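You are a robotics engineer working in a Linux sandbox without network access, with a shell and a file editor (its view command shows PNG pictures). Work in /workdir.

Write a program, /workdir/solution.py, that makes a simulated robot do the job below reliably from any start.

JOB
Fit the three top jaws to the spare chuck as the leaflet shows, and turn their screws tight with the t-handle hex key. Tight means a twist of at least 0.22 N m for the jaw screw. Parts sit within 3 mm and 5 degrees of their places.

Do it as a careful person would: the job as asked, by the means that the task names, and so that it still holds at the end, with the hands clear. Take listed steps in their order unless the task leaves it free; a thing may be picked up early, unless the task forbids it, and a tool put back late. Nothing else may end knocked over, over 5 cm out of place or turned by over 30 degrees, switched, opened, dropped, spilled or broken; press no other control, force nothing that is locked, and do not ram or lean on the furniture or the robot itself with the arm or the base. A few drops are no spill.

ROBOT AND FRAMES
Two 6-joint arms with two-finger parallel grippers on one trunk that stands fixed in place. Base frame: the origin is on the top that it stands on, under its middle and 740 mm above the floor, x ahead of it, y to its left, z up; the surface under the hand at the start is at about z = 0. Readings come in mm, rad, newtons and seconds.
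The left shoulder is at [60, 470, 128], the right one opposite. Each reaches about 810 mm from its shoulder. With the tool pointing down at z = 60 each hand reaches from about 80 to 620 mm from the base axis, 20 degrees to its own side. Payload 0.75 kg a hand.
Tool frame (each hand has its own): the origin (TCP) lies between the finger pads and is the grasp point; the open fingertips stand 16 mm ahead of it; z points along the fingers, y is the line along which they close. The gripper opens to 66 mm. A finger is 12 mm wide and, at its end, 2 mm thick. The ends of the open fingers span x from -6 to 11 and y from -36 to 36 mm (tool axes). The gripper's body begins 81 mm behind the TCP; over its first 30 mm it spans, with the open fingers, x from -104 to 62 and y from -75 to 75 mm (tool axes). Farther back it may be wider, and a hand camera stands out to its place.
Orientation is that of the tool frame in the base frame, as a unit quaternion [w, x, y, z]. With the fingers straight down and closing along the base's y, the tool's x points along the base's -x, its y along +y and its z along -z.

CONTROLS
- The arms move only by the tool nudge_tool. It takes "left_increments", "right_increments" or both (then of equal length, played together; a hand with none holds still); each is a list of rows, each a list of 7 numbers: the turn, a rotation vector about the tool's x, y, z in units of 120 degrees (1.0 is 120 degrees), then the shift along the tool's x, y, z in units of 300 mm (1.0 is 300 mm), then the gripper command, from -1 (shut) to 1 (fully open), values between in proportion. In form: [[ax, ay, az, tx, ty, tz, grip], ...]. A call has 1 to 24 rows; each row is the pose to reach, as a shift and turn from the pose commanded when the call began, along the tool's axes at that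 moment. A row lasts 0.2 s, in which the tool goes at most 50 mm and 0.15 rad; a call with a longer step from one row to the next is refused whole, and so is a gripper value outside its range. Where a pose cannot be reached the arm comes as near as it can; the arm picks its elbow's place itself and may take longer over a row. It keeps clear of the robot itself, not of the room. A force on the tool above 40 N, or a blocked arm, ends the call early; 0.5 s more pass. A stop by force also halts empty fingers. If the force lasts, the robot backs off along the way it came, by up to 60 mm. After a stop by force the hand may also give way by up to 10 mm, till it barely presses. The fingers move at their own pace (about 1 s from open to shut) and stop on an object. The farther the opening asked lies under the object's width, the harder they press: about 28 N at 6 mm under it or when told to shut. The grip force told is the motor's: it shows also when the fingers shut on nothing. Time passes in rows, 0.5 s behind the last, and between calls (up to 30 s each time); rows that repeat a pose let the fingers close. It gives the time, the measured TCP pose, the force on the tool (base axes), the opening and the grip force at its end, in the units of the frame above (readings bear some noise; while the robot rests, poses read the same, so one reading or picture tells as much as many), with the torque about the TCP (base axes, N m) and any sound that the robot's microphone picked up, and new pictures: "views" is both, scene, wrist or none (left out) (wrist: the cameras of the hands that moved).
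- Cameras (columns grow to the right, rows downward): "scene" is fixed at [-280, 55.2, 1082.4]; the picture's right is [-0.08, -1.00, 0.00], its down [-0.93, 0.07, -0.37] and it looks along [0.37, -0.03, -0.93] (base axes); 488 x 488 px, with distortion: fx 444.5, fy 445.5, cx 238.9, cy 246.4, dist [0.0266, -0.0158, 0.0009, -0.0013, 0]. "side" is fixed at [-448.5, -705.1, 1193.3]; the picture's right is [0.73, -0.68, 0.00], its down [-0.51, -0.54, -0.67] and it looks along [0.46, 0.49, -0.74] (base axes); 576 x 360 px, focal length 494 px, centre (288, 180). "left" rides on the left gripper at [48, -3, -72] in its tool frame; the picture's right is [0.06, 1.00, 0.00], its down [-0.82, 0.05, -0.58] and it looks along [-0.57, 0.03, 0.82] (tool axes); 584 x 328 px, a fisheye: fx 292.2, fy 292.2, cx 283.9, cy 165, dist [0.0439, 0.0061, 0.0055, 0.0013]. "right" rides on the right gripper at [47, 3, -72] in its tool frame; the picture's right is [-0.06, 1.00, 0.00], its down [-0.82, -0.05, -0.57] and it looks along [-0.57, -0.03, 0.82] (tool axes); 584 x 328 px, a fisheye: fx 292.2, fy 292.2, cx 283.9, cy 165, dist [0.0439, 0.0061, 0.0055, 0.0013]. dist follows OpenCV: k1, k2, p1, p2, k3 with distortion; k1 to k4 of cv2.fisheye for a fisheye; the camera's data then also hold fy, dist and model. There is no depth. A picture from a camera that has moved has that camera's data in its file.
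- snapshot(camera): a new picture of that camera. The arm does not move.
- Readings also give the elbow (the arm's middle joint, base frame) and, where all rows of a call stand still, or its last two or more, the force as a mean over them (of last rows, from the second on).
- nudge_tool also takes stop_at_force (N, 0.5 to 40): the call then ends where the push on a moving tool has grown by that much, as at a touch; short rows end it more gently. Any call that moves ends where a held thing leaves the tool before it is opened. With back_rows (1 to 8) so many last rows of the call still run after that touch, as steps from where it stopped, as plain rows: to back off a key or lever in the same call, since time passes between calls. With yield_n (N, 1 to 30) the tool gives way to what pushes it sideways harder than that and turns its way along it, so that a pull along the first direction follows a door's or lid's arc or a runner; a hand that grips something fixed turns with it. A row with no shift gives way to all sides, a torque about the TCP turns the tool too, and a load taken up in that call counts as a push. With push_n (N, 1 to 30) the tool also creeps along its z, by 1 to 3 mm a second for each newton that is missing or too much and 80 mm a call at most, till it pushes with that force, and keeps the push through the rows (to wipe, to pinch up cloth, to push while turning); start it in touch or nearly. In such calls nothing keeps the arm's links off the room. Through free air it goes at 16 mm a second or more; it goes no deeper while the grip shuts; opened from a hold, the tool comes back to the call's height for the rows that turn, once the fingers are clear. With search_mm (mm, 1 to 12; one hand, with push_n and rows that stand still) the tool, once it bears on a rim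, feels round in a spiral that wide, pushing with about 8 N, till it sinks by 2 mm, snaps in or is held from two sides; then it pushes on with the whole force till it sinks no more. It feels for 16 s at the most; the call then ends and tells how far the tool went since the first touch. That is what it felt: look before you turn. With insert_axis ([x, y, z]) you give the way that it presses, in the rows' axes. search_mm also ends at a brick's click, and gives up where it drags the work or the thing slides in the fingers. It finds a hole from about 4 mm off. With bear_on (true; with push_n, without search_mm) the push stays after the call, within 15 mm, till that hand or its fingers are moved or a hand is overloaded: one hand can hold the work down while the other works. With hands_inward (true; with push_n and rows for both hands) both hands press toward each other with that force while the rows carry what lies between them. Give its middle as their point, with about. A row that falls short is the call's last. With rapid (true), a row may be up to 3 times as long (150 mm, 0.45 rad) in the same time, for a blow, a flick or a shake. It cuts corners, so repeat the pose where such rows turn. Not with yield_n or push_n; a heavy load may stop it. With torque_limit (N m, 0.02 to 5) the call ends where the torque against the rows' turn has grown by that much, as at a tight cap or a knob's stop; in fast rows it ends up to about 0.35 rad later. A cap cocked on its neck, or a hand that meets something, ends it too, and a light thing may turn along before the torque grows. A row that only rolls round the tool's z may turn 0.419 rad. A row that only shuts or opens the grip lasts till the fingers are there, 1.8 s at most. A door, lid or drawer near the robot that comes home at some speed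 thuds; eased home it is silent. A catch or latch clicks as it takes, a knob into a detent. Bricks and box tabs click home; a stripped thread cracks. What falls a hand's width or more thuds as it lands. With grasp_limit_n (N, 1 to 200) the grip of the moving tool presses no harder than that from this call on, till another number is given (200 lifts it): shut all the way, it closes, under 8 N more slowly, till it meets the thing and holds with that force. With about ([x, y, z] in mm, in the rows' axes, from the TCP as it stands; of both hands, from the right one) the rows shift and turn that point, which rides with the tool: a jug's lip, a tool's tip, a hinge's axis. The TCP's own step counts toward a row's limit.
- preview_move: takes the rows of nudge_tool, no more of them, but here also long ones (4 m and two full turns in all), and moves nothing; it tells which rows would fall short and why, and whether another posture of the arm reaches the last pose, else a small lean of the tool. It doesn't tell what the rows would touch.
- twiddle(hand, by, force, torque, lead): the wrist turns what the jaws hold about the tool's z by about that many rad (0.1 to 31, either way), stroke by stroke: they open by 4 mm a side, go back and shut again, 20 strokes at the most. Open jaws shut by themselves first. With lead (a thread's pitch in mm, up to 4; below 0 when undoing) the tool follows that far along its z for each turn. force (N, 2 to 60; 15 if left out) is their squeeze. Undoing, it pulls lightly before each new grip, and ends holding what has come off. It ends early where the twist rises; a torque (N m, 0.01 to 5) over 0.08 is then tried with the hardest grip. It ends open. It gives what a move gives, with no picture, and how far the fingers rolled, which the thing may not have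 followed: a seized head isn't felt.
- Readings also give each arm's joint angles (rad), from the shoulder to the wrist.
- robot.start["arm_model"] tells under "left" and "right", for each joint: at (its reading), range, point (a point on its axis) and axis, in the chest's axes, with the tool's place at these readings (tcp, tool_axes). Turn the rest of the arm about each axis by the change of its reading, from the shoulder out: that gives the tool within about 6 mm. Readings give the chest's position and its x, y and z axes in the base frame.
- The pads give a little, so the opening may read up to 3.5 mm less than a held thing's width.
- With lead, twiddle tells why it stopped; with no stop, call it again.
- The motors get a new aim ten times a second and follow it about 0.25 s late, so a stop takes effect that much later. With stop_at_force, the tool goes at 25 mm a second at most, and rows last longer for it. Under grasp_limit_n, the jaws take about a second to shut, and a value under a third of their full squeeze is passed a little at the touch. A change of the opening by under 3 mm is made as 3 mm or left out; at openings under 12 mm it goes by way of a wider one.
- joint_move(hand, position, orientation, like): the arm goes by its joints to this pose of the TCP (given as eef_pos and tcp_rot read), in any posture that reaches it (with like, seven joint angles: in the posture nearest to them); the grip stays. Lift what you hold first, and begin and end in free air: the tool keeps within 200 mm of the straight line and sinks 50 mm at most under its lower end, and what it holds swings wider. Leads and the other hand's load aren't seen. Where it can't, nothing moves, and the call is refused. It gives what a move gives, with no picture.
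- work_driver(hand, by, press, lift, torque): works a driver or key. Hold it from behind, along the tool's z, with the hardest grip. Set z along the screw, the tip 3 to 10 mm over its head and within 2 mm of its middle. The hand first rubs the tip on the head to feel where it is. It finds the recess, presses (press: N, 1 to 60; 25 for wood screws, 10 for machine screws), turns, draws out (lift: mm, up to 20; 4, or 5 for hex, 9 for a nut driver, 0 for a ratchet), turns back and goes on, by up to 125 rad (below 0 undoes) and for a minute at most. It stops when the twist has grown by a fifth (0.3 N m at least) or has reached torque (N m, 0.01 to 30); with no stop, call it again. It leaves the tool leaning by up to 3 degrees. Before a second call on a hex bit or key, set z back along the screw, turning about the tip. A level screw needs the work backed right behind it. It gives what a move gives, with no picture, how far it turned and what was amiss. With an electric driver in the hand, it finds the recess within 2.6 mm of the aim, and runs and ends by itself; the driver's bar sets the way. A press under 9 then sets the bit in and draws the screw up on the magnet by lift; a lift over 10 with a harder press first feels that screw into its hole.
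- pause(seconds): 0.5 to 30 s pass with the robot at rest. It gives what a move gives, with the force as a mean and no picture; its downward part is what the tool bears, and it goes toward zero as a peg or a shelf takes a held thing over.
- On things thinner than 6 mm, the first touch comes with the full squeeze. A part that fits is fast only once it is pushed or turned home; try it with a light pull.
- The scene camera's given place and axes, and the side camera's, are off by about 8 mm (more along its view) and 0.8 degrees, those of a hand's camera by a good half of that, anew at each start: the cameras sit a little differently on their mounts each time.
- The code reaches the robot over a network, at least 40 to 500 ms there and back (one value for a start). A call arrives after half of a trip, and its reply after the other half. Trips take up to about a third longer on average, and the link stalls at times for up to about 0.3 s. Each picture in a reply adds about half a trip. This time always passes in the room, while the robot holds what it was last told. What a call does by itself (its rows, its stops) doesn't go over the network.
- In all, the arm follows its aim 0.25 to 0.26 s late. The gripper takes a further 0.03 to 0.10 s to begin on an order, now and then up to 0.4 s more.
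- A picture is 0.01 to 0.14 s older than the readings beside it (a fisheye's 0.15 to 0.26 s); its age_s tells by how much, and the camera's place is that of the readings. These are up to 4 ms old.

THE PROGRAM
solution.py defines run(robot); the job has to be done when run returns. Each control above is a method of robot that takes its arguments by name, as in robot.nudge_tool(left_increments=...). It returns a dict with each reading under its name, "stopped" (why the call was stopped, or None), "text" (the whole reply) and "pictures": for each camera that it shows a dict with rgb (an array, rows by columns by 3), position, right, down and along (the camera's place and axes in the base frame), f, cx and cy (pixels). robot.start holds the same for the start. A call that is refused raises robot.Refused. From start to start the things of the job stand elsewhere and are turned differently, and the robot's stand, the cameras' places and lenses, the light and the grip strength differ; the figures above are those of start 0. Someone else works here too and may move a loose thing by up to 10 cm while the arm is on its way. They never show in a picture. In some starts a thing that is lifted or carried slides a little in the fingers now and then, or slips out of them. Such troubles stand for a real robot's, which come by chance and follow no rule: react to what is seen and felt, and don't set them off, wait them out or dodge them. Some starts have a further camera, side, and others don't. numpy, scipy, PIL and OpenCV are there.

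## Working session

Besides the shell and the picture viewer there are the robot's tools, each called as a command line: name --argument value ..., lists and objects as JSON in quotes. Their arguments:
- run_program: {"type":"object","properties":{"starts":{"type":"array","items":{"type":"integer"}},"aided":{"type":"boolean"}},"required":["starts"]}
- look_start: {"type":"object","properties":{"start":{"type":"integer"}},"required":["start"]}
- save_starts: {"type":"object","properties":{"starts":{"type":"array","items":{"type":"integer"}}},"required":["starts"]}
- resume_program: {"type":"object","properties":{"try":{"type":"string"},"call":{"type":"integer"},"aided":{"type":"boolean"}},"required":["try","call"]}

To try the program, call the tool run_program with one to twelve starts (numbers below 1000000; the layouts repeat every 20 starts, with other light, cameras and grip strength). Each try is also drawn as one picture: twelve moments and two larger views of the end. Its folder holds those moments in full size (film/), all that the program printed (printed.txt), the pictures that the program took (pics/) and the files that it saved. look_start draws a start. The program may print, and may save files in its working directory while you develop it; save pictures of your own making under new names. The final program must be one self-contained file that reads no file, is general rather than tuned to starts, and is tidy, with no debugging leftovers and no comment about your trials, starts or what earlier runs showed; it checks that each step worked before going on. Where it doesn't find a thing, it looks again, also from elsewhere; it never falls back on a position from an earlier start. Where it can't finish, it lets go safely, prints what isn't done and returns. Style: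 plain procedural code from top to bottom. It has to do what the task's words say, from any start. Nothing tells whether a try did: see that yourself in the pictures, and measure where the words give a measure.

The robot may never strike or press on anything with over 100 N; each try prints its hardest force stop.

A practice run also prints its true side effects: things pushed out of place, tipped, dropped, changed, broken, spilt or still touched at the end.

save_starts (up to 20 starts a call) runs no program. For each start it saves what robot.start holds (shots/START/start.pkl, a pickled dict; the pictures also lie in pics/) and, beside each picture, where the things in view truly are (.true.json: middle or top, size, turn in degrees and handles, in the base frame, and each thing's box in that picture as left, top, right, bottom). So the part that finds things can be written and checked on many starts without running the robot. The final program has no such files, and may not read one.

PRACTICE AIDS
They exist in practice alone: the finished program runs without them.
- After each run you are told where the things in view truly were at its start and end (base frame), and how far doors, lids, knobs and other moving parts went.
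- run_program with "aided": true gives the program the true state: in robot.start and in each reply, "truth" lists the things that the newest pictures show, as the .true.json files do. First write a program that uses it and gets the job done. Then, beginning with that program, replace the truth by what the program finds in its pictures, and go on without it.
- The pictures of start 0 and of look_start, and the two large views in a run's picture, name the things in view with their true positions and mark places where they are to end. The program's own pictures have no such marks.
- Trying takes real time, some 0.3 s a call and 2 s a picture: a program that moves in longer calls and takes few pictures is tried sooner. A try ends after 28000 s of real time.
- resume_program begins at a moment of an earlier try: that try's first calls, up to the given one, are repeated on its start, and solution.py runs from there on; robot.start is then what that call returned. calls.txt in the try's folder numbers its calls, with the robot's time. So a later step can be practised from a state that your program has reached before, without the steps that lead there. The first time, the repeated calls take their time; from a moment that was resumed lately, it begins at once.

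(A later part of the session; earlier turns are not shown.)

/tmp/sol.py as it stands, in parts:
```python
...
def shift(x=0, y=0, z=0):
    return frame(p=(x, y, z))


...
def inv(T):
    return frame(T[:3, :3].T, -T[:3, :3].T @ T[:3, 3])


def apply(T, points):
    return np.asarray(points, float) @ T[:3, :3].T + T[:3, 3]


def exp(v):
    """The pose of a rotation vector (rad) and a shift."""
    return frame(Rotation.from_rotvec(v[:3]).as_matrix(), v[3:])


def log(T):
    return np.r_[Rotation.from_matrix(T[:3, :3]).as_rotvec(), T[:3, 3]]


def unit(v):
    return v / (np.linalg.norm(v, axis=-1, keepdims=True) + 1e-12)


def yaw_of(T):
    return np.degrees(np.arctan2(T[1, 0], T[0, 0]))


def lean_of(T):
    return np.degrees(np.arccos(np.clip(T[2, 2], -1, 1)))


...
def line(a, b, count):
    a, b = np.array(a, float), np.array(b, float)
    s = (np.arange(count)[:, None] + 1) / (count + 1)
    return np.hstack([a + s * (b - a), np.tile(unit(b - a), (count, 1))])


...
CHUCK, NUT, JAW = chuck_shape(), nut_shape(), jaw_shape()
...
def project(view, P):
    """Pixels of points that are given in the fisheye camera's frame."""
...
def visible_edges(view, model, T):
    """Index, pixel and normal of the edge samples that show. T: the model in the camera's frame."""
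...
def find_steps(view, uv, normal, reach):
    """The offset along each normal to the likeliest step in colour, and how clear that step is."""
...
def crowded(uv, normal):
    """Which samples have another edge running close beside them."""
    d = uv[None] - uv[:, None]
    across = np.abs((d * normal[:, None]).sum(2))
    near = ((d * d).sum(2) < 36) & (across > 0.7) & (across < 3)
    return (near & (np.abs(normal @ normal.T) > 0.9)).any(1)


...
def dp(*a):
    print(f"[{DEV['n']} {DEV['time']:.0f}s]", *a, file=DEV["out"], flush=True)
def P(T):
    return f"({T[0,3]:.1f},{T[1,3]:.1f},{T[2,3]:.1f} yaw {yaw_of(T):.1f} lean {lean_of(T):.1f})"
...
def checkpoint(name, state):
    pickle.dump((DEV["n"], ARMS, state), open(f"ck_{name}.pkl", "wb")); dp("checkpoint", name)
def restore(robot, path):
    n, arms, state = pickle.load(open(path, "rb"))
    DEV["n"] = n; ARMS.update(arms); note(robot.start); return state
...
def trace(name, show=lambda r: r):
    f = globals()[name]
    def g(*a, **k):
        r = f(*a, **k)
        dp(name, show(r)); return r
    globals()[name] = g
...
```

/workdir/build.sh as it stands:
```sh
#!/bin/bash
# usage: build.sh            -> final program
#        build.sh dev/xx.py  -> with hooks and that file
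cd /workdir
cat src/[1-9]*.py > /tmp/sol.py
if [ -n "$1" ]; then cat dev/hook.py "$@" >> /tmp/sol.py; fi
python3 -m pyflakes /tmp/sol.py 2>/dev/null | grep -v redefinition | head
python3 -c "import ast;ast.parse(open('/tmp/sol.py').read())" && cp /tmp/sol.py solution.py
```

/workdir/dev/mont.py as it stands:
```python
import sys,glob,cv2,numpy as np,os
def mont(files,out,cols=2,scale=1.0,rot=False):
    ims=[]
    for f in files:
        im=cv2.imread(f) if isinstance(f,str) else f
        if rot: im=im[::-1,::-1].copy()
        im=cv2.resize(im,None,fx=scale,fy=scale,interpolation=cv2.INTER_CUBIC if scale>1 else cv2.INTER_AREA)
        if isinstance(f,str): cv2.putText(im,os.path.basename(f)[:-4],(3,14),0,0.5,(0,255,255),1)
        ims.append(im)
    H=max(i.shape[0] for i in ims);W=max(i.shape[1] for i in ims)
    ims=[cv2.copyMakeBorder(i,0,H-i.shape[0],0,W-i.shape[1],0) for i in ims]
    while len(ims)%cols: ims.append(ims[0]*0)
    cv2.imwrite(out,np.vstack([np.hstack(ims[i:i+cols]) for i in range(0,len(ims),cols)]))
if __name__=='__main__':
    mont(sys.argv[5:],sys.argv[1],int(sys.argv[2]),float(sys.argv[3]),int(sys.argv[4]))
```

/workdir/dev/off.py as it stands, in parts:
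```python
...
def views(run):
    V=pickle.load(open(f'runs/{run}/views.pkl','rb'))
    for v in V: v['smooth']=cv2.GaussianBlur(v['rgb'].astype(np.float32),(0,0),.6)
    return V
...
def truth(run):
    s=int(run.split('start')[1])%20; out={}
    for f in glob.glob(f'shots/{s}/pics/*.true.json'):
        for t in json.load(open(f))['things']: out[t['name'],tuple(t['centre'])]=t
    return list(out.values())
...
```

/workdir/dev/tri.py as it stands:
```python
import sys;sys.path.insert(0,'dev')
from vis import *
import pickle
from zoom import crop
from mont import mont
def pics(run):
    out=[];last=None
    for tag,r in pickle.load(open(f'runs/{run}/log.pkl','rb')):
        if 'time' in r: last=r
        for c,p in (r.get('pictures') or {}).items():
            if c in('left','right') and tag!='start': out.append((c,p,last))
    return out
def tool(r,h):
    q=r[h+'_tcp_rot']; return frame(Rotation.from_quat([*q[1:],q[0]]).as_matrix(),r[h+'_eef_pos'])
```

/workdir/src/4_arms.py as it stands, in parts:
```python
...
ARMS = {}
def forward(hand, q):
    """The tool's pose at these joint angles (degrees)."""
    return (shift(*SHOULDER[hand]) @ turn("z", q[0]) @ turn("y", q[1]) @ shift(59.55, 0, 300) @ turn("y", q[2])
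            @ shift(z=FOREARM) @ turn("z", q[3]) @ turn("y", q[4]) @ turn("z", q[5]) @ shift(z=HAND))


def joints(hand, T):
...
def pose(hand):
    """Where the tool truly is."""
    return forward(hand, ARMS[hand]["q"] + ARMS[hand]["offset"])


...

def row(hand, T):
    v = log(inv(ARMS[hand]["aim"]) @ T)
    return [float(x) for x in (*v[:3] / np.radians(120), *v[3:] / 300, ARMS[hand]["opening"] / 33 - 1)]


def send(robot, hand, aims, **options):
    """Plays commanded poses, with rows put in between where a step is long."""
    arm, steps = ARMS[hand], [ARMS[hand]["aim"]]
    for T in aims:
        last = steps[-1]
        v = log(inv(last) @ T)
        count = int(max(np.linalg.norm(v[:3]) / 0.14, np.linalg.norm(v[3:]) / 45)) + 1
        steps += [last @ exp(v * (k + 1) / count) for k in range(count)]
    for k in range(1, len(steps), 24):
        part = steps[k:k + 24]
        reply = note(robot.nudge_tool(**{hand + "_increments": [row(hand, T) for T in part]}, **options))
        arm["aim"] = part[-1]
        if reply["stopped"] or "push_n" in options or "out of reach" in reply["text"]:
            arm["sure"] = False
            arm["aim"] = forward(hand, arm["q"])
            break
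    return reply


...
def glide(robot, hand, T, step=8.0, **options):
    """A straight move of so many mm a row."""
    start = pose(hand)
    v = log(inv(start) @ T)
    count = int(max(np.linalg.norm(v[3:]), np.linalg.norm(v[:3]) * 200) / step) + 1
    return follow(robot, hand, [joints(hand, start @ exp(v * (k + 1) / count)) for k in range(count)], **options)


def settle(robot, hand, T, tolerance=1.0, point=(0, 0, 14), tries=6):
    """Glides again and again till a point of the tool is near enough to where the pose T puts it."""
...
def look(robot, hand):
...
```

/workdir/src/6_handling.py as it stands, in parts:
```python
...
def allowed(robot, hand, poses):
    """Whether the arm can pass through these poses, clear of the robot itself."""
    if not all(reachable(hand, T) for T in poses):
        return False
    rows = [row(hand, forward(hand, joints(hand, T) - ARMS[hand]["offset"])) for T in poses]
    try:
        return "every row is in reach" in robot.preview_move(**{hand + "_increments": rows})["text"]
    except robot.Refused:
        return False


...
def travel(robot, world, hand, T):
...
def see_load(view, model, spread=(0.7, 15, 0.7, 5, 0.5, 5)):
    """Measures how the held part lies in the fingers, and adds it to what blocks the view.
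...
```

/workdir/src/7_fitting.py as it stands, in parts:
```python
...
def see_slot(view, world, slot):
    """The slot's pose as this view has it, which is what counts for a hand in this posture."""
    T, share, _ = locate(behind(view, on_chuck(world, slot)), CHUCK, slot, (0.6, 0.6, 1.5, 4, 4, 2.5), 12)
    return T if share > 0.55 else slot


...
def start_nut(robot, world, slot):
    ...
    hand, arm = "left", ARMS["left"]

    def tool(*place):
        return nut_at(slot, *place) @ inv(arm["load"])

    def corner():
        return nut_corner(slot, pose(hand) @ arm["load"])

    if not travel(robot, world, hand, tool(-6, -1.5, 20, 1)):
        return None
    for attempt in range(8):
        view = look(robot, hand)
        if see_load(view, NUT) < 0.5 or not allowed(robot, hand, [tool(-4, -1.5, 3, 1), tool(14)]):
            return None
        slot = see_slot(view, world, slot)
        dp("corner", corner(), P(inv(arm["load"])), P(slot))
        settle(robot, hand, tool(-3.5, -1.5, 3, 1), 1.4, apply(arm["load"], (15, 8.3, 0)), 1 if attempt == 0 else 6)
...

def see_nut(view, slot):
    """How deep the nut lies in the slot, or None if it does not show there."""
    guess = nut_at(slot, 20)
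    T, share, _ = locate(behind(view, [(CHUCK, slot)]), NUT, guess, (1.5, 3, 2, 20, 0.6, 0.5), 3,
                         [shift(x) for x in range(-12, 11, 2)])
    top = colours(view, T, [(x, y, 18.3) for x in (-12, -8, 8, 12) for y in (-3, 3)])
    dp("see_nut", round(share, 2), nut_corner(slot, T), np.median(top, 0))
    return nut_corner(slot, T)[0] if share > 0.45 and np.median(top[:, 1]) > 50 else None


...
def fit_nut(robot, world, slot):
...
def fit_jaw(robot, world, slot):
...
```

```bash
cd /workdir && cat runs/015_start0/dev.txt | cut -c1-170 | head -90; cat runs/015_start0/printed.txt | tail -5; ls runs/015_start0 runs/015_start0/film
```

```text
[48 83s] chuck (160.2,-0.2,79.0 yaw -60.5 lean 0.0) [-0.7 -0.3 -0.1  0.4 -1.6  0.3] [ 0.4 -0.2  0.3 -1.3 -0.7 -2.1]
[48 83s] checkpoint cal
[56 83s] nut_grips [33, 38]
[75 112s] choose_grip ('(34.4,175.6,-1.1 yaw 143.6 lean 0.0)', 33, 0)
[89 134s] pick (True, 11.4, '(-4.4,0.1,25.6 yaw 0.1 lean 147.5)')
[100 154s] corner [-7.4 -2.4 18.4] (-3.6,0.1,26.3 yaw 0.2 lean 147.8) (160.0,0.7,79.4 yaw 179.6 lean 0.0)
[104 157s] corner [-2.8 -2.4  3.4] (-3.9,0.1,26.0 yaw 0.1 lean 147.5) (160.1,0.7,79.5 yaw 179.7 lean 0.2)
[104 157s]   settled [-2.8 -2.4  3.4]
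[105 159s]   touch [ 0.6 -1.2  3. ]
[106 162s]   drawn [ 2.3 -0.2  0.2]
[110 165s] corner [-5.1 -0.5 -0.2] (-3.8,0.2,26.1 yaw 0.2 lean 147.9) (159.8,0.7,79.5 yaw 179.6 lean 0.4)
[112 168s]   settled [-3.5 -0.4  2.8]
[113 170s]   touch [ 0.5 -0.9  2.7]
[114 172s]   drawn [ 2.5 -0.   0.3]
[118 175s] corner [-5.5 -0.8  0.5] (-3.7,0.2,26.2 yaw 0.2 lean 147.9) (159.9,0.6,79.6 yaw 179.7 lean 0.5)
[119 177s]   settled [-3.8 -1.3  4. ]
[120 179s]   touch [ 1.2 -2.2  3.2]
[121 182s]   drawn [ 3.2 -0.3  0.4]
[122 187s]   in [ 7.  -0.3  0.6]
[123 189s]   home [14.3 -0.9  0.8]
[125 190s]   seen [15.6 -0.8  1.6] (-4.7,0.1,25.6 yaw 0.1 lean 147.2)
[129 200s] pushed [30.8  0.   2. ]
[132 202s] see_nut 0.6 [29.1  0.1 -0.4] [74.  64.2 41.4]
[133 205s] checkpoint nut0
[136 205s] nut_grips [27, 33, 38]
[137 205s] choose_grip ('(177.3,253.0,-0.5 yaw 145.2 lean 0.0)', 27, 0)
[154 230s] pick (True, 11.4, '(-7.5,0.0,26.3 yaw -0.2 lean 152.1)')
[162 243s] corner [-8.8 -1.6 18.6] (-7.9,0.1,27.8 yaw -0.2 lean 158.1) (160.2,-0.2,79.0 yaw -60.5 lean 0.0)
[166 246s] corner [-1.5 -0.   3.4] (-7.7,0.1,28.1 yaw 0.1 lean 158.2) (160.6,-0.6,79.5 yaw -60.5 lean 0.2)
[167 247s]   settled [-2.9 -1.5  3.2]
[168 249s]   touch [ 1.  -2.5  0.6]
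[169 252s]   drawn [ 1.6  0.3 -0.3]
[173 255s] corner [-4.5  0.6  0.1] (-7.7,0.0,28.1 yaw 0.1 lean 158.2) (160.7,-0.7,79.6 yaw -60.4 lean 0.3)
[174 256s]   settled [-3.9 -1.5  3.2]
[175 258s]   touch [ 1.5 -1.6  0.4]
[176 261s]   drawn [ 2.2  0.  -0.2]
[180 263s] corner [-5.2  0.2  0.2] (-7.7,0.1,28.1 yaw 0.1 lean 158.5) (160.6,-0.6,79.7 yaw -60.4 lean 0.3)
[182 266s]   settled [-4.7 -2.1  3. ]
[183 268s]   touch [ 1.1 -2.7 -0.1]
[184 271s]   drawn [ 1.1 -2.4 -0.7]
[188 274s] corner [-5.5 -3.9 -1.9] (-7.7,0.0,28.2 yaw 0.1 lean 158.5) (160.9,-0.5,79.9 yaw -60.5 lean 0.3)
[194 280s]   settled [-3.4 -1.7  1.5]
[195 283s]   touch [ 0.6 -2.4 -0.5]
[196 285s]   drawn [ 0.9 -2.3 -2.1]
[200 288s] corner [-5.1 -1.6 -5.2] (-8.7,-0.1,27.8 yaw -0.5 lean 163.5) (160.9,-0.6,79.9 yaw -60.5 lean 0.4)
[205 294s]   settled [-3.9 -2.1  2. ]
[206 296s]   touch [ 1.6 -1.4  0.8]
[207 299s]   drawn [ 3.2  0.3 -0.1]
[208 303s]   in [ 8.8 -0.1 -0.1]
[209 306s]   home [15.5 -0.2 -0.5]
[211 307s]   seen [19.8  0.1  3.5] (-11.0,-0.1,25.0 yaw -0.6 lean 161.1)
[215 312s] corner [-7.6  0.5  1.4] (-10.0,0.1,25.8 yaw -0.8 lean 164.7) (160.8,-0.6,79.9 yaw -60.5 lean 0.5)
[216 315s]   settled [-4.  -0.4  3.7]
[217 317s]   touch [ 1.8 -2.4  1.4]
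[218 319s]   drawn [ 1.8 -2.2  1.3]
[222 322s] corner [-4.4 -2.3 -0.8] (-8.9,0.1,27.7 yaw -0.5 lean 163.8) (160.6,-0.7,79.8 yaw -60.5 lean 0.3)
[228 329s]   settled [-3.2 -1.   2.8]
[229 331s]   touch [ 1.5 -2.  -0.2]
[230 333s]   drawn [ 1.5 -1.9 -0.2]
[231 335s] Traceback (most recent call last):
  File "solution.py", line 1108, in run
    main(Spy(robot))
    ~~~~^^^^^^^^^^^^
  File "solution.py", line 1136, in main
    fit_nut(robot, world, slot); checkpoint(f"nut{k}", world)
    ~~~~~~~^^^^^^^^^^^^^^^^^^^^
  File "solution.py", line 1007, in fit_nut
    raise Failed("nut")
<run_path>.Failed: nut

  File "solution.py", line 1007, in fit_nut
    raise Failed("nut")
<run_path>.Failed: nut

calls 231 time 335 cpu 12
runs/015_start0:
calls.txt
ck_cal.pkl
ck_nut0.pkl
dev.txt
film
film.png
log.pkl
pics
printed.txt
solution.py
views.pkl

runs/015_start0/film:
00_0s.png
01_22s.png
02_45s.png
03_66s.png
04_84s.png
05_110s.png
06_135s.png
07_172s.png
08_203s.png
09_241s.png
10_299s.png
11_335s.png
```

```bash
cd /workdir && python3 - <<'E'
import re
p='src/4_arms.py'; s=open(p).read()
old=s[s.index('def row(hand, T):'):s.index('def send(')]
new='''def rows(hand, poses):
    """The poses as rows. Their turns run on from row to row, also beyond half a circle."""
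    out, spin = [], np.zeros(3)
    for T in poses:
        v = log(inv(ARMS[hand]["aim"]) @ T)
        spin = min(v[:3], v[:3] - 2 * np.pi * unit(v[:3]), key=lambda r: np.linalg.norm(r - spin))
        out.append([float(x) for x in (*spin / np.radians(120), *v[3:] / 300, ARMS[hand]["opening"] / 33 - 1)])
    return out


'''
s=s.replace(old,new).replace('[row(hand, T) for T in part]','rows(hand, part)')
open(p,'w').write(s)
p='src/6_handling.py'; s=open(p).read()
s=s.replace('''    rows = [row(hand, forward(hand, joints(hand, T) - ARMS[hand]["offset"])) for T in poses]
''','''    aims = [forward(hand, joints(hand, T) - ARMS[hand]["offset"]) for T in poses]
''').replace('{hand + "_increments": rows}','{hand + "_increments": rows(hand, aims)}')
open(p,'w').write(s)
p='src/7_fitting.py'; s=open(p).read()
old=s[s.index('    if not travel(robot, world, hand, tool(-6'):s.index('def see_nut')]
new='''    if not travel(robot, world, hand, tool(-7, -2.5, 20, 1)):
        return None
    for attempt in range(8):
        view = look(robot, hand)
        if see_load(view, NUT) < 0.5 or not allowed(robot, hand, [tool(-6, -2.5, 4, 1), tool(14)]):
            return None
        slot = see_slot(view, world, slot)
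        dp("corner", corner(), P(inv(arm["load"])), P(slot))
        glide(robot, hand, tool(-6.5, -2.5, 4.5, 1))
        if attempt == 0:
            continue
        settle(robot, hand, tool(-3, -2.5, 4.5, 1), 1.8, apply(arm["load"], (15, 8.3, 0)))
        dp("  settled", corner())
        glide(robot, hand, tool(3.5, -2.5, 4.5, 1), step=1.5, free=False)
        dp("  touch", corner())
        glide(robot, hand, tool(5, 6, -6, 1), step=1.5, free=False)
        dp("  drawn", corner())
        if np.abs(corner()[1:]).max() < 1.6:
            glide(robot, hand, tool(9, 3, -3, 0.6), step=1.5, free=False)
            dp("  in", corner())
        if corner()[0] > 3.5:
            glide(robot, hand, tool(17, 0, 0, 0), step=1.5, free=False)
            dp("  home", corner())
            if corner()[0] > 10 and np.abs(corner()[1:]).max() < 2:
                return slot
        glide(robot, hand, shift(*slot[:3, 0] * (corner()[0] + 6)) @ pose(hand), step=2)
    return None


'''
s=s.replace(old,new)
open(p,'w').write(s)
E
cat > dev/r7.py <<'E'
trace("pick", lambda r: (r, ARMS["left"]["width"], ARMS["left"]["load"] is not None and P(inv(ARMS["left"]["load"]))))
trace("press_in", lambda r: [l for l in r["text"].split("\n") if "since" in l])
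trace("choose_grip", lambda r: r and (P(r[0] @ r[1]), round(180 - lean_of(r[2])), round(yaw_of(r[2]))))
trace("nut_grips", lambda r: [round(180 - lean_of(g)) for f, g in r[::2]])
trace("jaw_grips", lambda r: [(round(yaw_of(g)), round(180 - lean_of(g))) for f, g in r])
def main(robot):
    world = restore(robot, "/workdir/runs/015_start8/ck_nut1.pkl")
    for k, slot in enumerate(world["slots"]):
        if not slot["nut"]: fit_nut(robot, world, slot); checkpoint(f"nut{k}", world)
    for k, slot in enumerate(world["slots"]):
        fit_jaw(robot, world, slot); checkpoint(f"jaw{k}", world)
E
./build.sh dev/r7.py
```

```text
(no output)
```

resume_program --try "015_start8" --call 166

```text
start 8: the program ran to its end; ended at 544 s after 200 calls; force stops 0; side effects: none; picture: runs/016_start8/film.png
truly, at the start (base frame, mm): t-nut middle [15.0, 172.0, 9.0], turned 12.0 degrees; top jaw middle [185.0, 137.0, 20.0], turned 33.0 degrees; t-nut middle [4.0, 232.0, 9.0], turned -18.0 degrees; top jaw middle [177.0, 238.0, 20.0], turned -30.0 degrees; t-nut middle [55.0, 306.0, 9.0], turned -3.0 degrees; top jaw middle [248.0, 365.0, 20.0], turned -26.0 degrees; jaw screw middle [50.0, -195.0, 21.0], turned -90.0 degrees; jaw screw middle [50.0, -240.0, 21.0], turned -90.0 degrees; jaw screw middle [50.0, -285.0, 21.0], turned -90.0 degrees; t-handle hex key middle [180.0, -250.0, 57.0], turned -90.0 degrees
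truly, at the end (base frame, mm): t-nut middle [195.0, -59.0, 72.0], turned 120.0 degrees; top jaw middle [187.0, 46.0, 98.0], turned 59.0 degrees; t-nut middle [91.0, 0.0, 72.0], turned -180.0 degrees; top jaw middle [188.0, -46.0, 98.0], turned -60.0 degrees; t-nut middle [195.0, 60.0, 72.0], turned -120.0 degrees; top jaw middle [106.0, 1.0, 98.0], turned -179.0 degrees; jaw screw middle [50.0, -195.0, 21.0], turned -90.0 degrees; jaw screw middle [50.0, -240.0, 21.0], turned -90.0 degrees; jaw screw middle [50.0, -285.0, 21.0], turned -90.0 degrees; t-handle hex key middle [180.0, -250.0, 57.0], turned -90.0 degrees; leaflet middle [411.0, 35.0, 133.0], turned -82.0 degrees
calls 366 time 544 cpu 3
```

```bash
cd /workdir && cat runs/016_start8/dev.txt | cut -c1-260
```

```text
[171 0s] nut_grips [20, 27, 33, 38, 10]
[171 0s] nut_grips [20, 27, 33, 38, 10]
[172 0s] choose_grip ('(54.9,304.9,-1.8 yaw -2.7 lean 0.0)', 20, 0)
[172 0s] choose_grip ('(54.9,304.9,-1.8 yaw -2.7 lean 0.0)', 20, 0)
[188 283s] pick (True, 11.5, '(-7.3,-0.0,24.3 yaw -0.5 lean 161.0)')
[188 283s] pick (True, 11.5, '(-7.3,-0.0,24.3 yaw -0.5 lean 161.0)')
[196 298s] corner [-7.4 -2.9 20.6] (-7.1,-0.0,24.5 yaw -0.6 lean 160.9) (159.9,0.8,79.0 yaw 60.6 lean 0.0)
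[200 301s] corner [-6.9 -2.8  4. ] (-7.3,-0.0,24.3 yaw -0.6 lean 161.0) (160.3,0.4,79.8 yaw 60.4 lean 0.1)
[202 304s]   settled [-3.8 -2.7  3.7]
[203 306s]   touch [ 1.6 -2.1  4.2]
[204 309s]   drawn [ 2.9  1.  -2.1]
[208 312s] corner [-5.2  1.  -0.8] (-5.4,0.2,24.0 yaw 0.1 lean 154.0) (160.5,0.0,80.1 yaw 60.6 lean 0.2)
[210 315s]   settled [-3.7 -2.4  4.7]
[211 317s]   touch [ 1.7 -2.3  4.4]
[212 320s]   drawn [ 3.   0.3 -0.3]
[213 323s]   in [ 4.3  0.1 -0.4]
[214 327s]   home [13.7  0.3 -0.1]
[219 338s] pushed [30.6  1.   1.8]
[222 341s] see_nut 0.69 [29.6 -0.1  0.5] [66.4 61.4 40.6]
[223 343s] checkpoint nut2
[233 343s] jaw_grips [(180, 10), (180, 20), (180, 0), (0, 10), (0, 0), (180, 28), (0, 20), (0, 10)]
[233 343s] jaw_grips [(180, 10), (180, 20), (180, 0), (0, 10), (0, 0), (180, 28), (0, 20), (0, 10)]
[234 343s] choose_grip ('(248.6,366.5,0.4 yaw -25.0 lean 0.0)', 10, 180)
[234 343s] choose_grip ('(248.6,366.5,0.4 yaw -25.0 lean 0.0)', 10, 180)
[251 369s] pick (True, 29.8, '(0.4,-0.0,22.4 yaw 179.7 lean 170.0)')
[251 369s] pick (True, 29.8, '(0.4,-0.0,22.4 yaw 179.7 lean 170.0)')
[260 386s] jaw at (0.6,-0.3,47.3 yaw 0.2 lean 0.7) (159.8,0.6,79.8 yaw -179.4 lean 0.4) (0.5,-0.1,22.3 yaw 179.4 lean 170.0)
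[264 390s] jaw at (0.4,-0.1,12.0 yaw -0.4 lean 0.3) (160.0,0.8,79.8 yaw -179.3 lean 0.3) (0.5,-0.0,22.3 yaw 179.6 lean 170.0)
[268 394s] jaw at (0.1,0.1,6.2 yaw -0.1 lean 0.2) (160.0,1.0,79.7 yaw -179.4 lean 0.1) (0.4,-0.0,22.3 yaw 179.6 lean 170.1)
[271 398s] jaw at (-0.2,-0.1,4.1 yaw 0.1 lean 0.2)
[272 413s]   STOP nudge_tool stopped in row 1 (left hand): it sank and bears again, or is held from two sides; the commanded pose is now the measured one
[272 413s] press_in ['the left tool went since the first touch: [-0.5, 4.2, -2.7]']
[272 413s] press_in ['the left tool went since the first touch: [-0.5, 4.2, -2.7]']
[274 414s] jaw pressed (-0.1,-1.0,1.2 yaw 0.0 lean 1.6)
[276 418s] checkpoint jaw0
[282 418s] jaw_grips [(180, 10), (180, 20), (180, 0), (0, 0), (180, 28), (0, 10)]
[282 418s] jaw_grips [(180, 10), (180, 20), (180, 0), (0, 0), (180, 28), (0, 10)]
[283 418s] choose_grip ('(178.2,238.4,0.1 yaw -29.6 lean 0.0)', 10, 180)
[283 418s] choose_grip ('(178.2,238.4,0.1 yaw -29.6 lean 0.0)', 10, 180)
[299 442s] pick (True, 29.8, '(-0.1,-0.1,22.3 yaw 179.9 lean 169.6)')
[299 442s] pick (True, 29.8, '(-0.1,-0.1,22.3 yaw 179.9 lean 169.6)')
[307 455s] jaw at (-0.2,0.4,47.4 yaw -0.1 lean 0.6) (159.1,0.2,79.8 yaw -59.3 lean 0.4) (0.1,-0.0,22.2 yaw 179.9 lean 169.6)
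[311 459s] jaw at (1.2,0.1,14.5 yaw -0.2 lean 0.2) (159.0,0.2,80.0 yaw -59.3 lean 0.6) (0.1,0.0,22.2 yaw -180.0 lean 169.6)
[315 463s] jaw at (-0.1,-0.5,4.9 yaw 0.2 lean 0.5) (159.2,0.2,80.1 yaw -59.4 lean 0.3) (0.1,0.0,22.1 yaw 180.0 lean 169.5)
[315 463s] jaw at (-0.1,-0.5,4.9 yaw 0.2 lean 0.5)
[316 475s]   STOP nudge_tool stopped in row 1 (left hand): it sank and bears again, or is held from two sides; the commanded pose is now the measured one
[316 475s] press_in ['the left tool went since the first touch: [1.5, 1.2, -3.4]']
[316 475s] press_in ['the left tool went since the first touch: [1.5, 1.2, -3.4]']
[318 476s] jaw pressed (0.5,0.8,0.0 yaw -0.0 lean 0.6)
[320 480s] checkpoint jaw1
[329 480s] jaw_grips [(180, 10), (180, 20), (180, 0), (0, 10), (0, 0), (180, 28), (180, 10), (0, 20), (0, 10)]
[329 480s] jaw_grips [(180, 10), (180, 20), (180, 0), (0, 10), (0, 0), (180, 28), (180, 10), (0, 20), (0, 10)]
[330 480s] choose_grip ('(187.1,137.6,0.3 yaw 33.5 lean 0.0)', 20, 0)
[330 480s] choose_grip ('(187.1,137.6,0.3 yaw 33.5 lean 0.0)', 20, 0)
[345 502s] pick (True, 29.8, '(-3.7,0.2,23.0 yaw -0.1 lean 160.4)')
[345 502s] pick (True, 29.8, '(-3.7,0.2,23.0 yaw -0.1 lean 160.4)')
[353 512s] jaw at (0.8,1.5,45.4 yaw 0.4 lean 0.2) (160.5,0.6,79.3 yaw 60.7 lean 0.2) (-4.0,0.0,22.7 yaw -0.2 lean 160.1)
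[357 517s] jaw at (-0.5,-0.5,13.6 yaw 0.0 lean 0.3) (160.7,0.5,79.4 yaw 60.8 lean 0.3) (-4.0,0.0,22.7 yaw -0.3 lean 160.1)
[361 520s] jaw at (0.1,0.1,5.0 yaw -0.0 lean 0.1) (160.5,0.7,79.5 yaw 60.7 lean 0.5) (-4.0,0.0,22.7 yaw -0.3 lean 160.1)
[361 520s] jaw at (0.1,0.1,5.0 yaw -0.0 lean 0.1)
[362 538s] press_in ['the left tool went since the first touch: [0.4, 0.3, -1.1]']
[362 538s] press_in ['the left tool went since the first touch: [0.4, 0.3, -1.1]']
[364 540s] jaw pressed (-0.3,-0.6,-0.1 yaw -0.8 lean 0.9)
[366 544s] checkpoint jaw2
```

View /workdir/runs/016_start8/film.png

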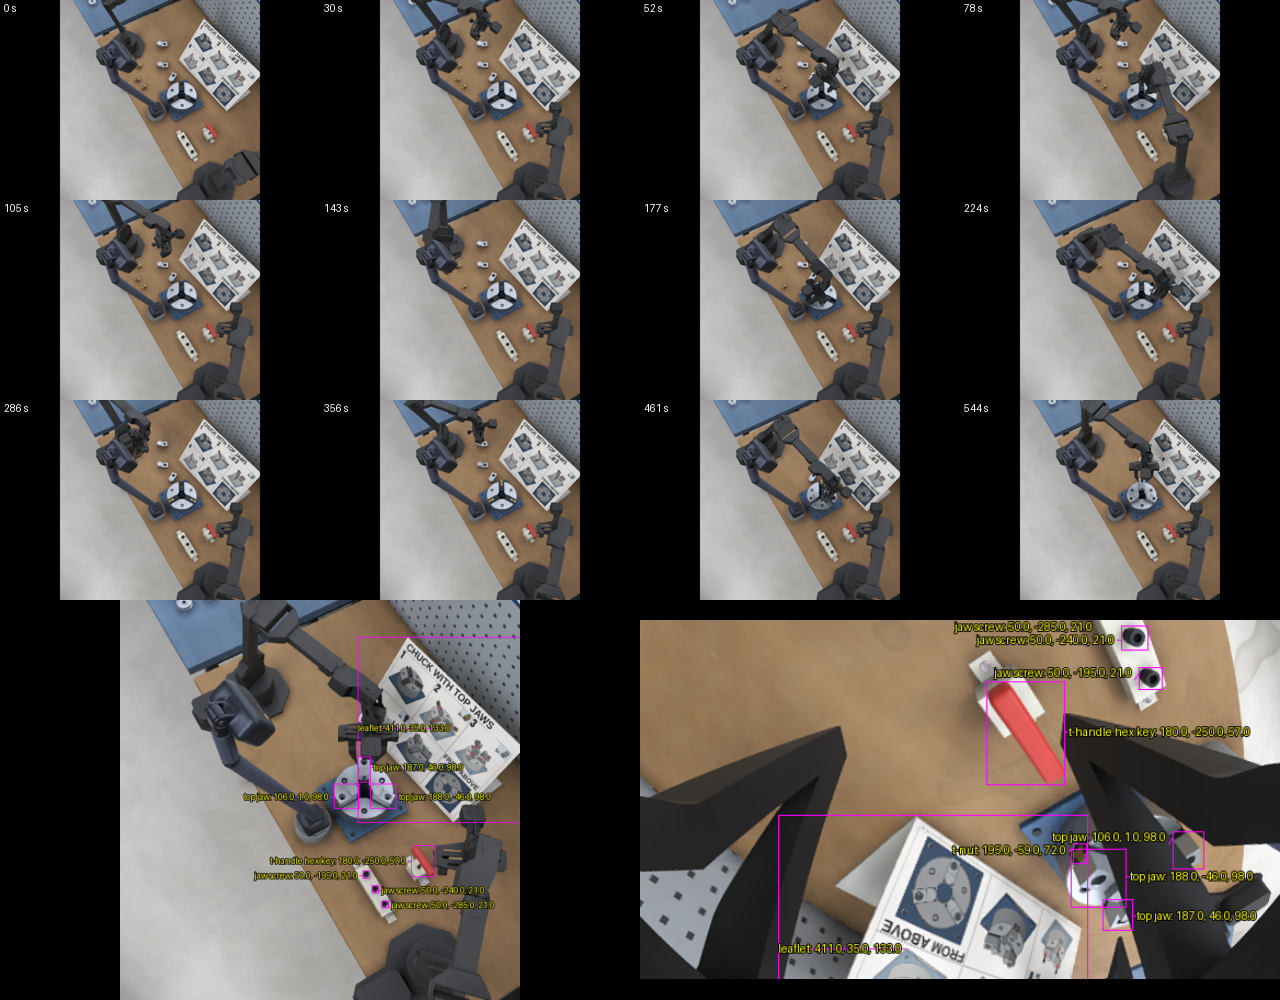

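```bash
cd /workdir && python3 - <<'E'
exec(open('dev/off.py').read())
for t in truth('014_start5'):
    if 'key' in t['name'] or 'screw' in t['name'] or 'jaw' in t['name']: print(t)
import glob
for s in range(20):
    tt=truth(f'0_start{s}')
    print(s,[(t['name'][-5:],t['centre'],t.get('turn', t.get('yaw_deg'))) for t in tt if 'key' in t['name'] or 'screw' in t['name']])
E
cat dev/joint.py | head -60
```

```text
{'name': 'top jaw', 'centre': [178.0, 188.0, 20.0], 'size': [63.0, 30.0, 40.0], 'yaw': 0.0, 'tilt': 0, 'foot_top_z': [0.0, 40.0], 'box': [277, -105, 314, -38]}
{'name': 'top jaw', 'centre': [159.0, 254.0, 20.0], 'size': [63.0, 30.0, 40.0], 'yaw': -6.0, 'tilt': 0, 'foot_top_z': [0.0, 40.0], 'box': [329, -116, 391, -42]}
{'name': 'top jaw', 'centre': [135.0, 339.0, 20.0], 'size': [63.0, 30.0, 40.0], 'yaw': -22.0, 'tilt': 0, 'foot_top_z': [0.0, 40.0], 'box': [390, -123, 480, -37]}
{'name': 'jaw screw', 'centre': [50.0, -195.0, 21.0], 'size': [16.0, 16.0, 30.0], 'yaw': -90.0, 'tilt': 0, 'foot_top_z': [6.0, 36.0]}
{'name': 'jaw screw', 'centre': [50.0, -240.0, 21.0], 'size': [16.0, 16.0, 30.0], 'yaw': -90.0, 'tilt': 0, 'foot_top_z': [6.0, 36.0]}
{'name': 'jaw screw', 'centre': [50.0, -285.0, 21.0], 'size': [16.0, 16.0, 30.0], 'yaw': -90.0, 'tilt': 0, 'foot_top_z': [6.0, 36.0]}
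{'name': 't-handle hex key', 'centre': [180.0, -250.0, 57.0], 'size': [84.0, 18.0, 102.0], 'yaw': -90.0, 'tilt': 0, 'foot_top_z': [6.0, 108.0], 'box': [-46, -46, -23, -22]}
0 [('screw', [50.0, -195.0, 21.0], None), ('screw', [50.0, -240.0, 21.0], None), ('screw', [50.0, -285.0, 21.0], None), ('x key', [180.0, -250.0, 57.0], None)]
1 [('screw', [50.0, -195.0, 21.0], None), ('screw', [50.0, -240.0, 21.0], None), ('screw', [50.0, -285.0, 21.0], None), ('x key', [180.0, -250.0, 57.0], None)]
2 [('screw', [50.0, -95.0, 21.0], None), ('screw', [50.0, -140.0, 21.0], None), ('screw', [50.0, -185.0, 21.0], None), ('x key', [180.0, -150.0, 57.0], None)]
3 [('screw', [50.0, -195.0, 21.0], None), ('screw', [50.0, -240.0, 21.0], None), ('screw', [50.0, -285.0, 21.0], None), ('x key', [180.0, -250.0, 57.0], None)]
4 [('screw', [50.0, -195.0, 21.0], None), ('screw', [50.0, -240.0, 21.0], None), ('screw', [50.0, -285.0, 21.0], None), ('x key', [180.0, -250.0, 57.0], None)]
5 [('screw', [50.0, -195.0, 21.0], None), ('screw', [50.0, -240.0, 21.0], None), ('screw', [50.0, -285.0, 21.0], None), ('x key', [180.0, -250.0, 57.0], None)]
6 [('screw', [50.0, -195.0, 21.0], None), ('screw', [50.0, -240.0, 21.0], None), ('screw', [50.0, -285.0, 21.0], None), ('x key', [180.0, -250.0, 57.0], None)]
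7 [('screw', [50.0, -195.0, 21.0], None), ('screw', [50.0, -240.0, 21.0], None), ('screw', [50.0, -285.0, 21.0], None), ('x key', [180.0, -250.0, 57.0], None)]
8 [('screw', [50.0, -195.0, 21.0], None), ('screw', [50.0, -240.0, 21.0], None), ('screw', [50.0, -285.0, 21.0], None), ('x key', [180.0, -250.0, 57.0], None)]
9 [('screw', [50.0, -195.0, 21.0], None), ('screw', [50.0, -240.0, 21.0], None), ('screw', [50.0, -285.0, 21.0], None), ('x key', [180.0, -250.0, 57.0], None)]
10 [('screw', [50.0, -195.0, 21.0], None), ('screw', [50.0, -240.0, 21.0], None), ('screw', [50.0, -285.0, 21.0], None), ('x key', [180.0, -250.0, 57.0], None)]
11 [('screw', [50.0, -245.0, 21.0], None), ('screw', [50.0, -290.0, 21.0], None), ('screw', [50.0, -335.0, 21.0], None), ('x key', [180.0, -300.0, 57.0], None)]
12 [('screw', [50.0, -195.0, 21.0], None), ('screw', [50.0, -240.0, 21.0], None), ('screw', [50.0, -285.0, 21.0], None), ('x key', [180.0, -250.0, 57.0], None)]
13 [('screw', [50.0, -195.0, 21.0], None), ('screw', [50.0, -240.0, 21.0], None), ('screw', [50.0, -285.0, 21.0], None), ('x key', [180.0, -250.0, 57.0], None)]
14 [('screw', [50.0, -145.0, 21.0], None), ('screw', [50.0, -190.0, 21.0], None), ('screw', [50.0, -235.0, 21.0], None), ('x key', [180.0, -200.0, 57.0], None)]
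15 [('screw', [50.0, -195.0, 21.0], None), ('screw', [50.0, -240.0, 21.0], None), ('screw', [50.0, -285.0, 21.0], None), ('x key', [180.0, -250.0, 57.0], None)]
16 [('screw', [50.0, -195.0, 21.0], None), ('screw', [50.0, -240.0, 21.0], None), ('screw', [50.0, -285.0, 21.0], None), ('x key', [180.0, -250.0, 57.0], None)]
17 [('screw', [50.0, -195.0, 21.0], None), ('screw', [50.0, -240.0, 21.0], None), ('screw', [50.0, -285.0, 21.0], None), ('x key', [180.0, -250.0, 57.0], None)]
18 [('screw', [50.0, -195.0, 21.0], None), ('screw', [50.0, -240.0, 21.0], None), ('screw', [50.0, -285.0, 21.0], None), ('x key', [180.0, -250.0, 57.0], None)]
19 [('screw', [50.0, -195.0, 21.0], None), ('screw', [50.0, -240.0, 21.0], None), ('screw', [50.0, -285.0, 21.0], None), ('x key', [180.0, -250.0, 57.0], None)]
from tri import *
from models0 import draw
def joint(fn,d,free,items,reaches=(3,3,2,2,2,1.5),sig=2.0,verbose=True,prior=None):
    """items: list of [pic,T,blocked]"""
    d=dict(d); d0=dict(d)
    for reach in reaches:
        m=fn(d); dm=[]
        for k in free:
            e=dict(d); e[k]+=1e-3; dm.append((fn(e)['edges'][:,:3]-m['edges'][:,:3])/1e-3)
        n=len(free); A=np.eye(n)/sig**2; b=np.array([(d0[k]-d[k])/sig**2 for k in free]); keep=[];res=[]
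        for it in items:
            pic,T,bl=it[:3]
            i,uv,nr=visible_edges(pic,m,T,bl)
            if len(i)<12: keep.append(None); continue
            off,cl=find_steps(pic,uv,nr,reach); w=cl*np.where(crowding(uv,nr),.2,1)/(1+(off/(.35*reach))**2)**2
            P=m['edges'][i,:3]
            J=np.column_stack([((project(pic,apply(T@exp(x),P))-uv)*nr).sum(1)/1e-4 for x in np.eye(6)*1e-4])
            K=np.column_stack([((project(pic,apply(T,P+x[i]*1e-3))-uv)*nr).sum(1)/1e-3 for x in dm]) if n else np.zeros((len(i),0))
            Hp=J.T@(w[:,None]*J)+np.diag([100,100,100,.003,.003,.003]); Hpk=J.T@(w[:,None]*K); g=J.T@(w*off)
            Hi=np.linalg.inv(Hp)
            A+=K.T@(w[:,None]*K)-Hpk.T@Hi@Hpk; b+=K.T@(w*off)-Hpk.T@Hi@g
            keep.append((Hi,Hpk,g)); res.append(np.mean(np.minimum(2*cl,1)*(np.abs(off)<.7)))
        x=np.linalg.solve(A,b) if n else np.zeros(0)
        for k,v in zip(free,x): d[k]+=v
        for it,kp in zip(items,keep):
            if kp: it[1]=it[1]@exp(kp[0]@(kp[2]-kp[1]@x))
    if verbose:
        s=np.sqrt(np.diag(np.linalg.inv(A)))*.4
        print(' '.join(f'{k}={d[k]:.2f}({e:.2f})' for k,e in zip(free,s))); print('shares',np.round(res,2))
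    return d
_d,_m=pickle.load(open('v/fi.pkl','rb'))
MOUNT8={h:_m[100,h][0] for h in('left','right')}   # tool in camera frame, start 8
def blocked8(c,r): return placed(fingers(r[c+'_width']),MOUNT8[c])['solids']
def truecam8(c,r): return tool(r,c)@inv(MOUNT8[c])
def rect(p,T,ax,rng,s=6,g=.5):
    """ax: function (u,v)->xyz in model"""
    u,v=np.meshgrid(np.arange(rng[0],rng[1],1/s),np.arange(rng[3],rng[2],-1/s))
    uv=project(p,apply(T,np.stack(np.broadcast_arrays(*ax(u,v)),-1)))
    im=cv2.remap(p['rgb'][:,:,::-1].copy(),uv.astype(np.float32),None,cv2.INTER_CUBIC)
    im=(255*(im/255.)**g).astype(np.uint8)
    for x in range(-200,200,5):
        X=int((x-rng[0])*s); Y=int((rng[3]-x)*s); l=12 if x%10==0 else 6
        cv2.line(im,(X,0),(X,l),(0,0,255),1); cv2.line(im,(0,Y),(l,Y),(0,0,255),1)
        if x%10==0: cv2.putText(im,str(x),(X-8,25),0,.45,(0,0,255),1); cv2.putText(im,str(x),(14,Y+4),0,.45,(0,0,255),1)
    return im
def calib(shots):
    """shots: (c,pic,reading) list with different widths; tool in camera frame"""
    c,p,r=shots[0]; T0=inv(camera_pose(p))@tool(r,c); m=fingers(r[c+'_width']); m['solids']=[]
    T,s=slide_search(p,m,[T0@shift(z=z) for z in(-9,-6,-3,0,3,6,9)],pixels=28)
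    for c,p,r in list(shots)*2:
        m=fingers(r[c+'_width']); m['solids']=[]
        T,sh,H=fit(p,m,T,prior=T0,spread=(.006,.006,.006,5,5,5))
    return T,sh
```

```bash
cd /workdir && cat >> dev/off.py <<'E'
def rect(v,T,ax,rng,s=6,g=.6):
    u,w=np.meshgrid(np.arange(rng[0],rng[1],1/s),np.arange(rng[3],rng[2],-1/s))
    uv=project(v,apply(inv(v['camera'])@T,np.stack(np.broadcast_arrays(*ax(u,w)),-1)))
    im=cv2.remap(v['rgb'][:,:,::-1].copy(),uv.astype(np.float32),None,cv2.INTER_CUBIC)
    im=(255*(im/255.)**g).astype(np.uint8)
    for x in range(-200,200,5):
        X=int((x-rng[0])*s); Y=int((rng[3]-x)*s); l=12 if x%10==0 else 6
        cv2.line(im,(X,0),(X,l),(255,0,0),1); cv2.line(im,(0,Y),(l,Y),(255,0,0),1)
        if x%10==0: cv2.putText(im,str(x),(X-8,25),0,.4,(255,0,0),1); cv2.putText(im,str(x),(14,Y+4),0,.4,(255,0,0),1)
    return im
def joint(fn,d,free,items,reaches=(4,3,3,2,2,2,1.5),sig=2.0):
    """items: [view, T in camera frame]"""
    d=dict(d); d0=dict(d)
    for reach in reaches:
        m=fn(d); dm=[]
        for k in free:
            e=dict(d); e[k]+=1e-3; dm.append((fn(e)['edges'][:,:3]-m['edges'][:,:3])/1e-3)
        n=len(free); A=np.eye(n)/sig**2; b=np.array([(d0[k]-d[k])/sig**2 for k in free]); keep=[];res=[]
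        for v,T in items:
            i,uv,nr=visible_edges(v,m,T)
            if len(i)<12: keep.append(None); continue
            off,cl=find_steps(v,uv,nr,reach); w=cl*np.where(crowded(uv,nr),.2,1)/(1+(off/(.35*reach))**2)**2
            Q=m['edges'][i,:3]
            J=np.column_stack([((project(v,apply(T@exp(x),Q))-uv)*nr).sum(1)/1e-4 for x in np.eye(6)*1e-4])
            K=np.column_stack([((project(v,apply(T,Q+x[i]*1e-3))-uv)*nr).sum(1)/1e-3 for x in dm])
            Hp=J.T@(w[:,None]*J)+np.diag([100,100,100,.003,.003,.003]); Hpk=J.T@(w[:,None]*K); g=J.T@(w*off)
            Hi=np.linalg.inv(Hp)
            A+=K.T@(w[:,None]*K)-Hpk.T@Hi@Hpk; b+=K.T@(w*off)-Hpk.T@Hi@g
            keep.append((Hi,Hpk,g)); res.append(np.mean(np.minimum(2*cl,1)*(np.abs(off)<.7)))
        x=np.linalg.solve(A,b)
        for k,val in zip(free,x): d[k]+=val
        for it,kp in zip(items,keep):
            if kp: it[1]=it[1]@exp(kp[0]@(kp[2]-kp[1]@x))
    s=np.sqrt(np.diag(np.linalg.inv(A)))*.4
    print(' '.join(f'{k}={d[k]:.2f}({e:.2f})' for k,e in zip(free,s))); print('shares',np.round(res,2))
    return d
E
python3 - <<'E'
exec(open('dev/off.py').read())
V={v['n']:v for v in views('014_start5')}
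K=shift(180,-250,0); R=shift(50,-240,0)
ims=[rect(V[130],K,lambda u,w:(w,-u,32+0*u),(-50,50,-35,35)),
rect(V[130],K,lambda u,w:(w,-u,108+0*u),(-50,50,-35,35)),
rect(V[138],K,lambda u,w:(0*u,-u,w),(-50,50,20,115),s=5),
rect(V[125],K,lambda u,w:(w,-u,108+0*u),(-50,50,-35,35)),
rect(V[156],R,lambda u,w:(w,-u,36+0*u),(-10,90,-35,35)),
rect(V[138],R,lambda u,w:(w,-u,20+0*u),(-95,95,-35,35),s=3.2),
]
mont(ims,'v/a.png',2)
E
```

```text
(no output)
```

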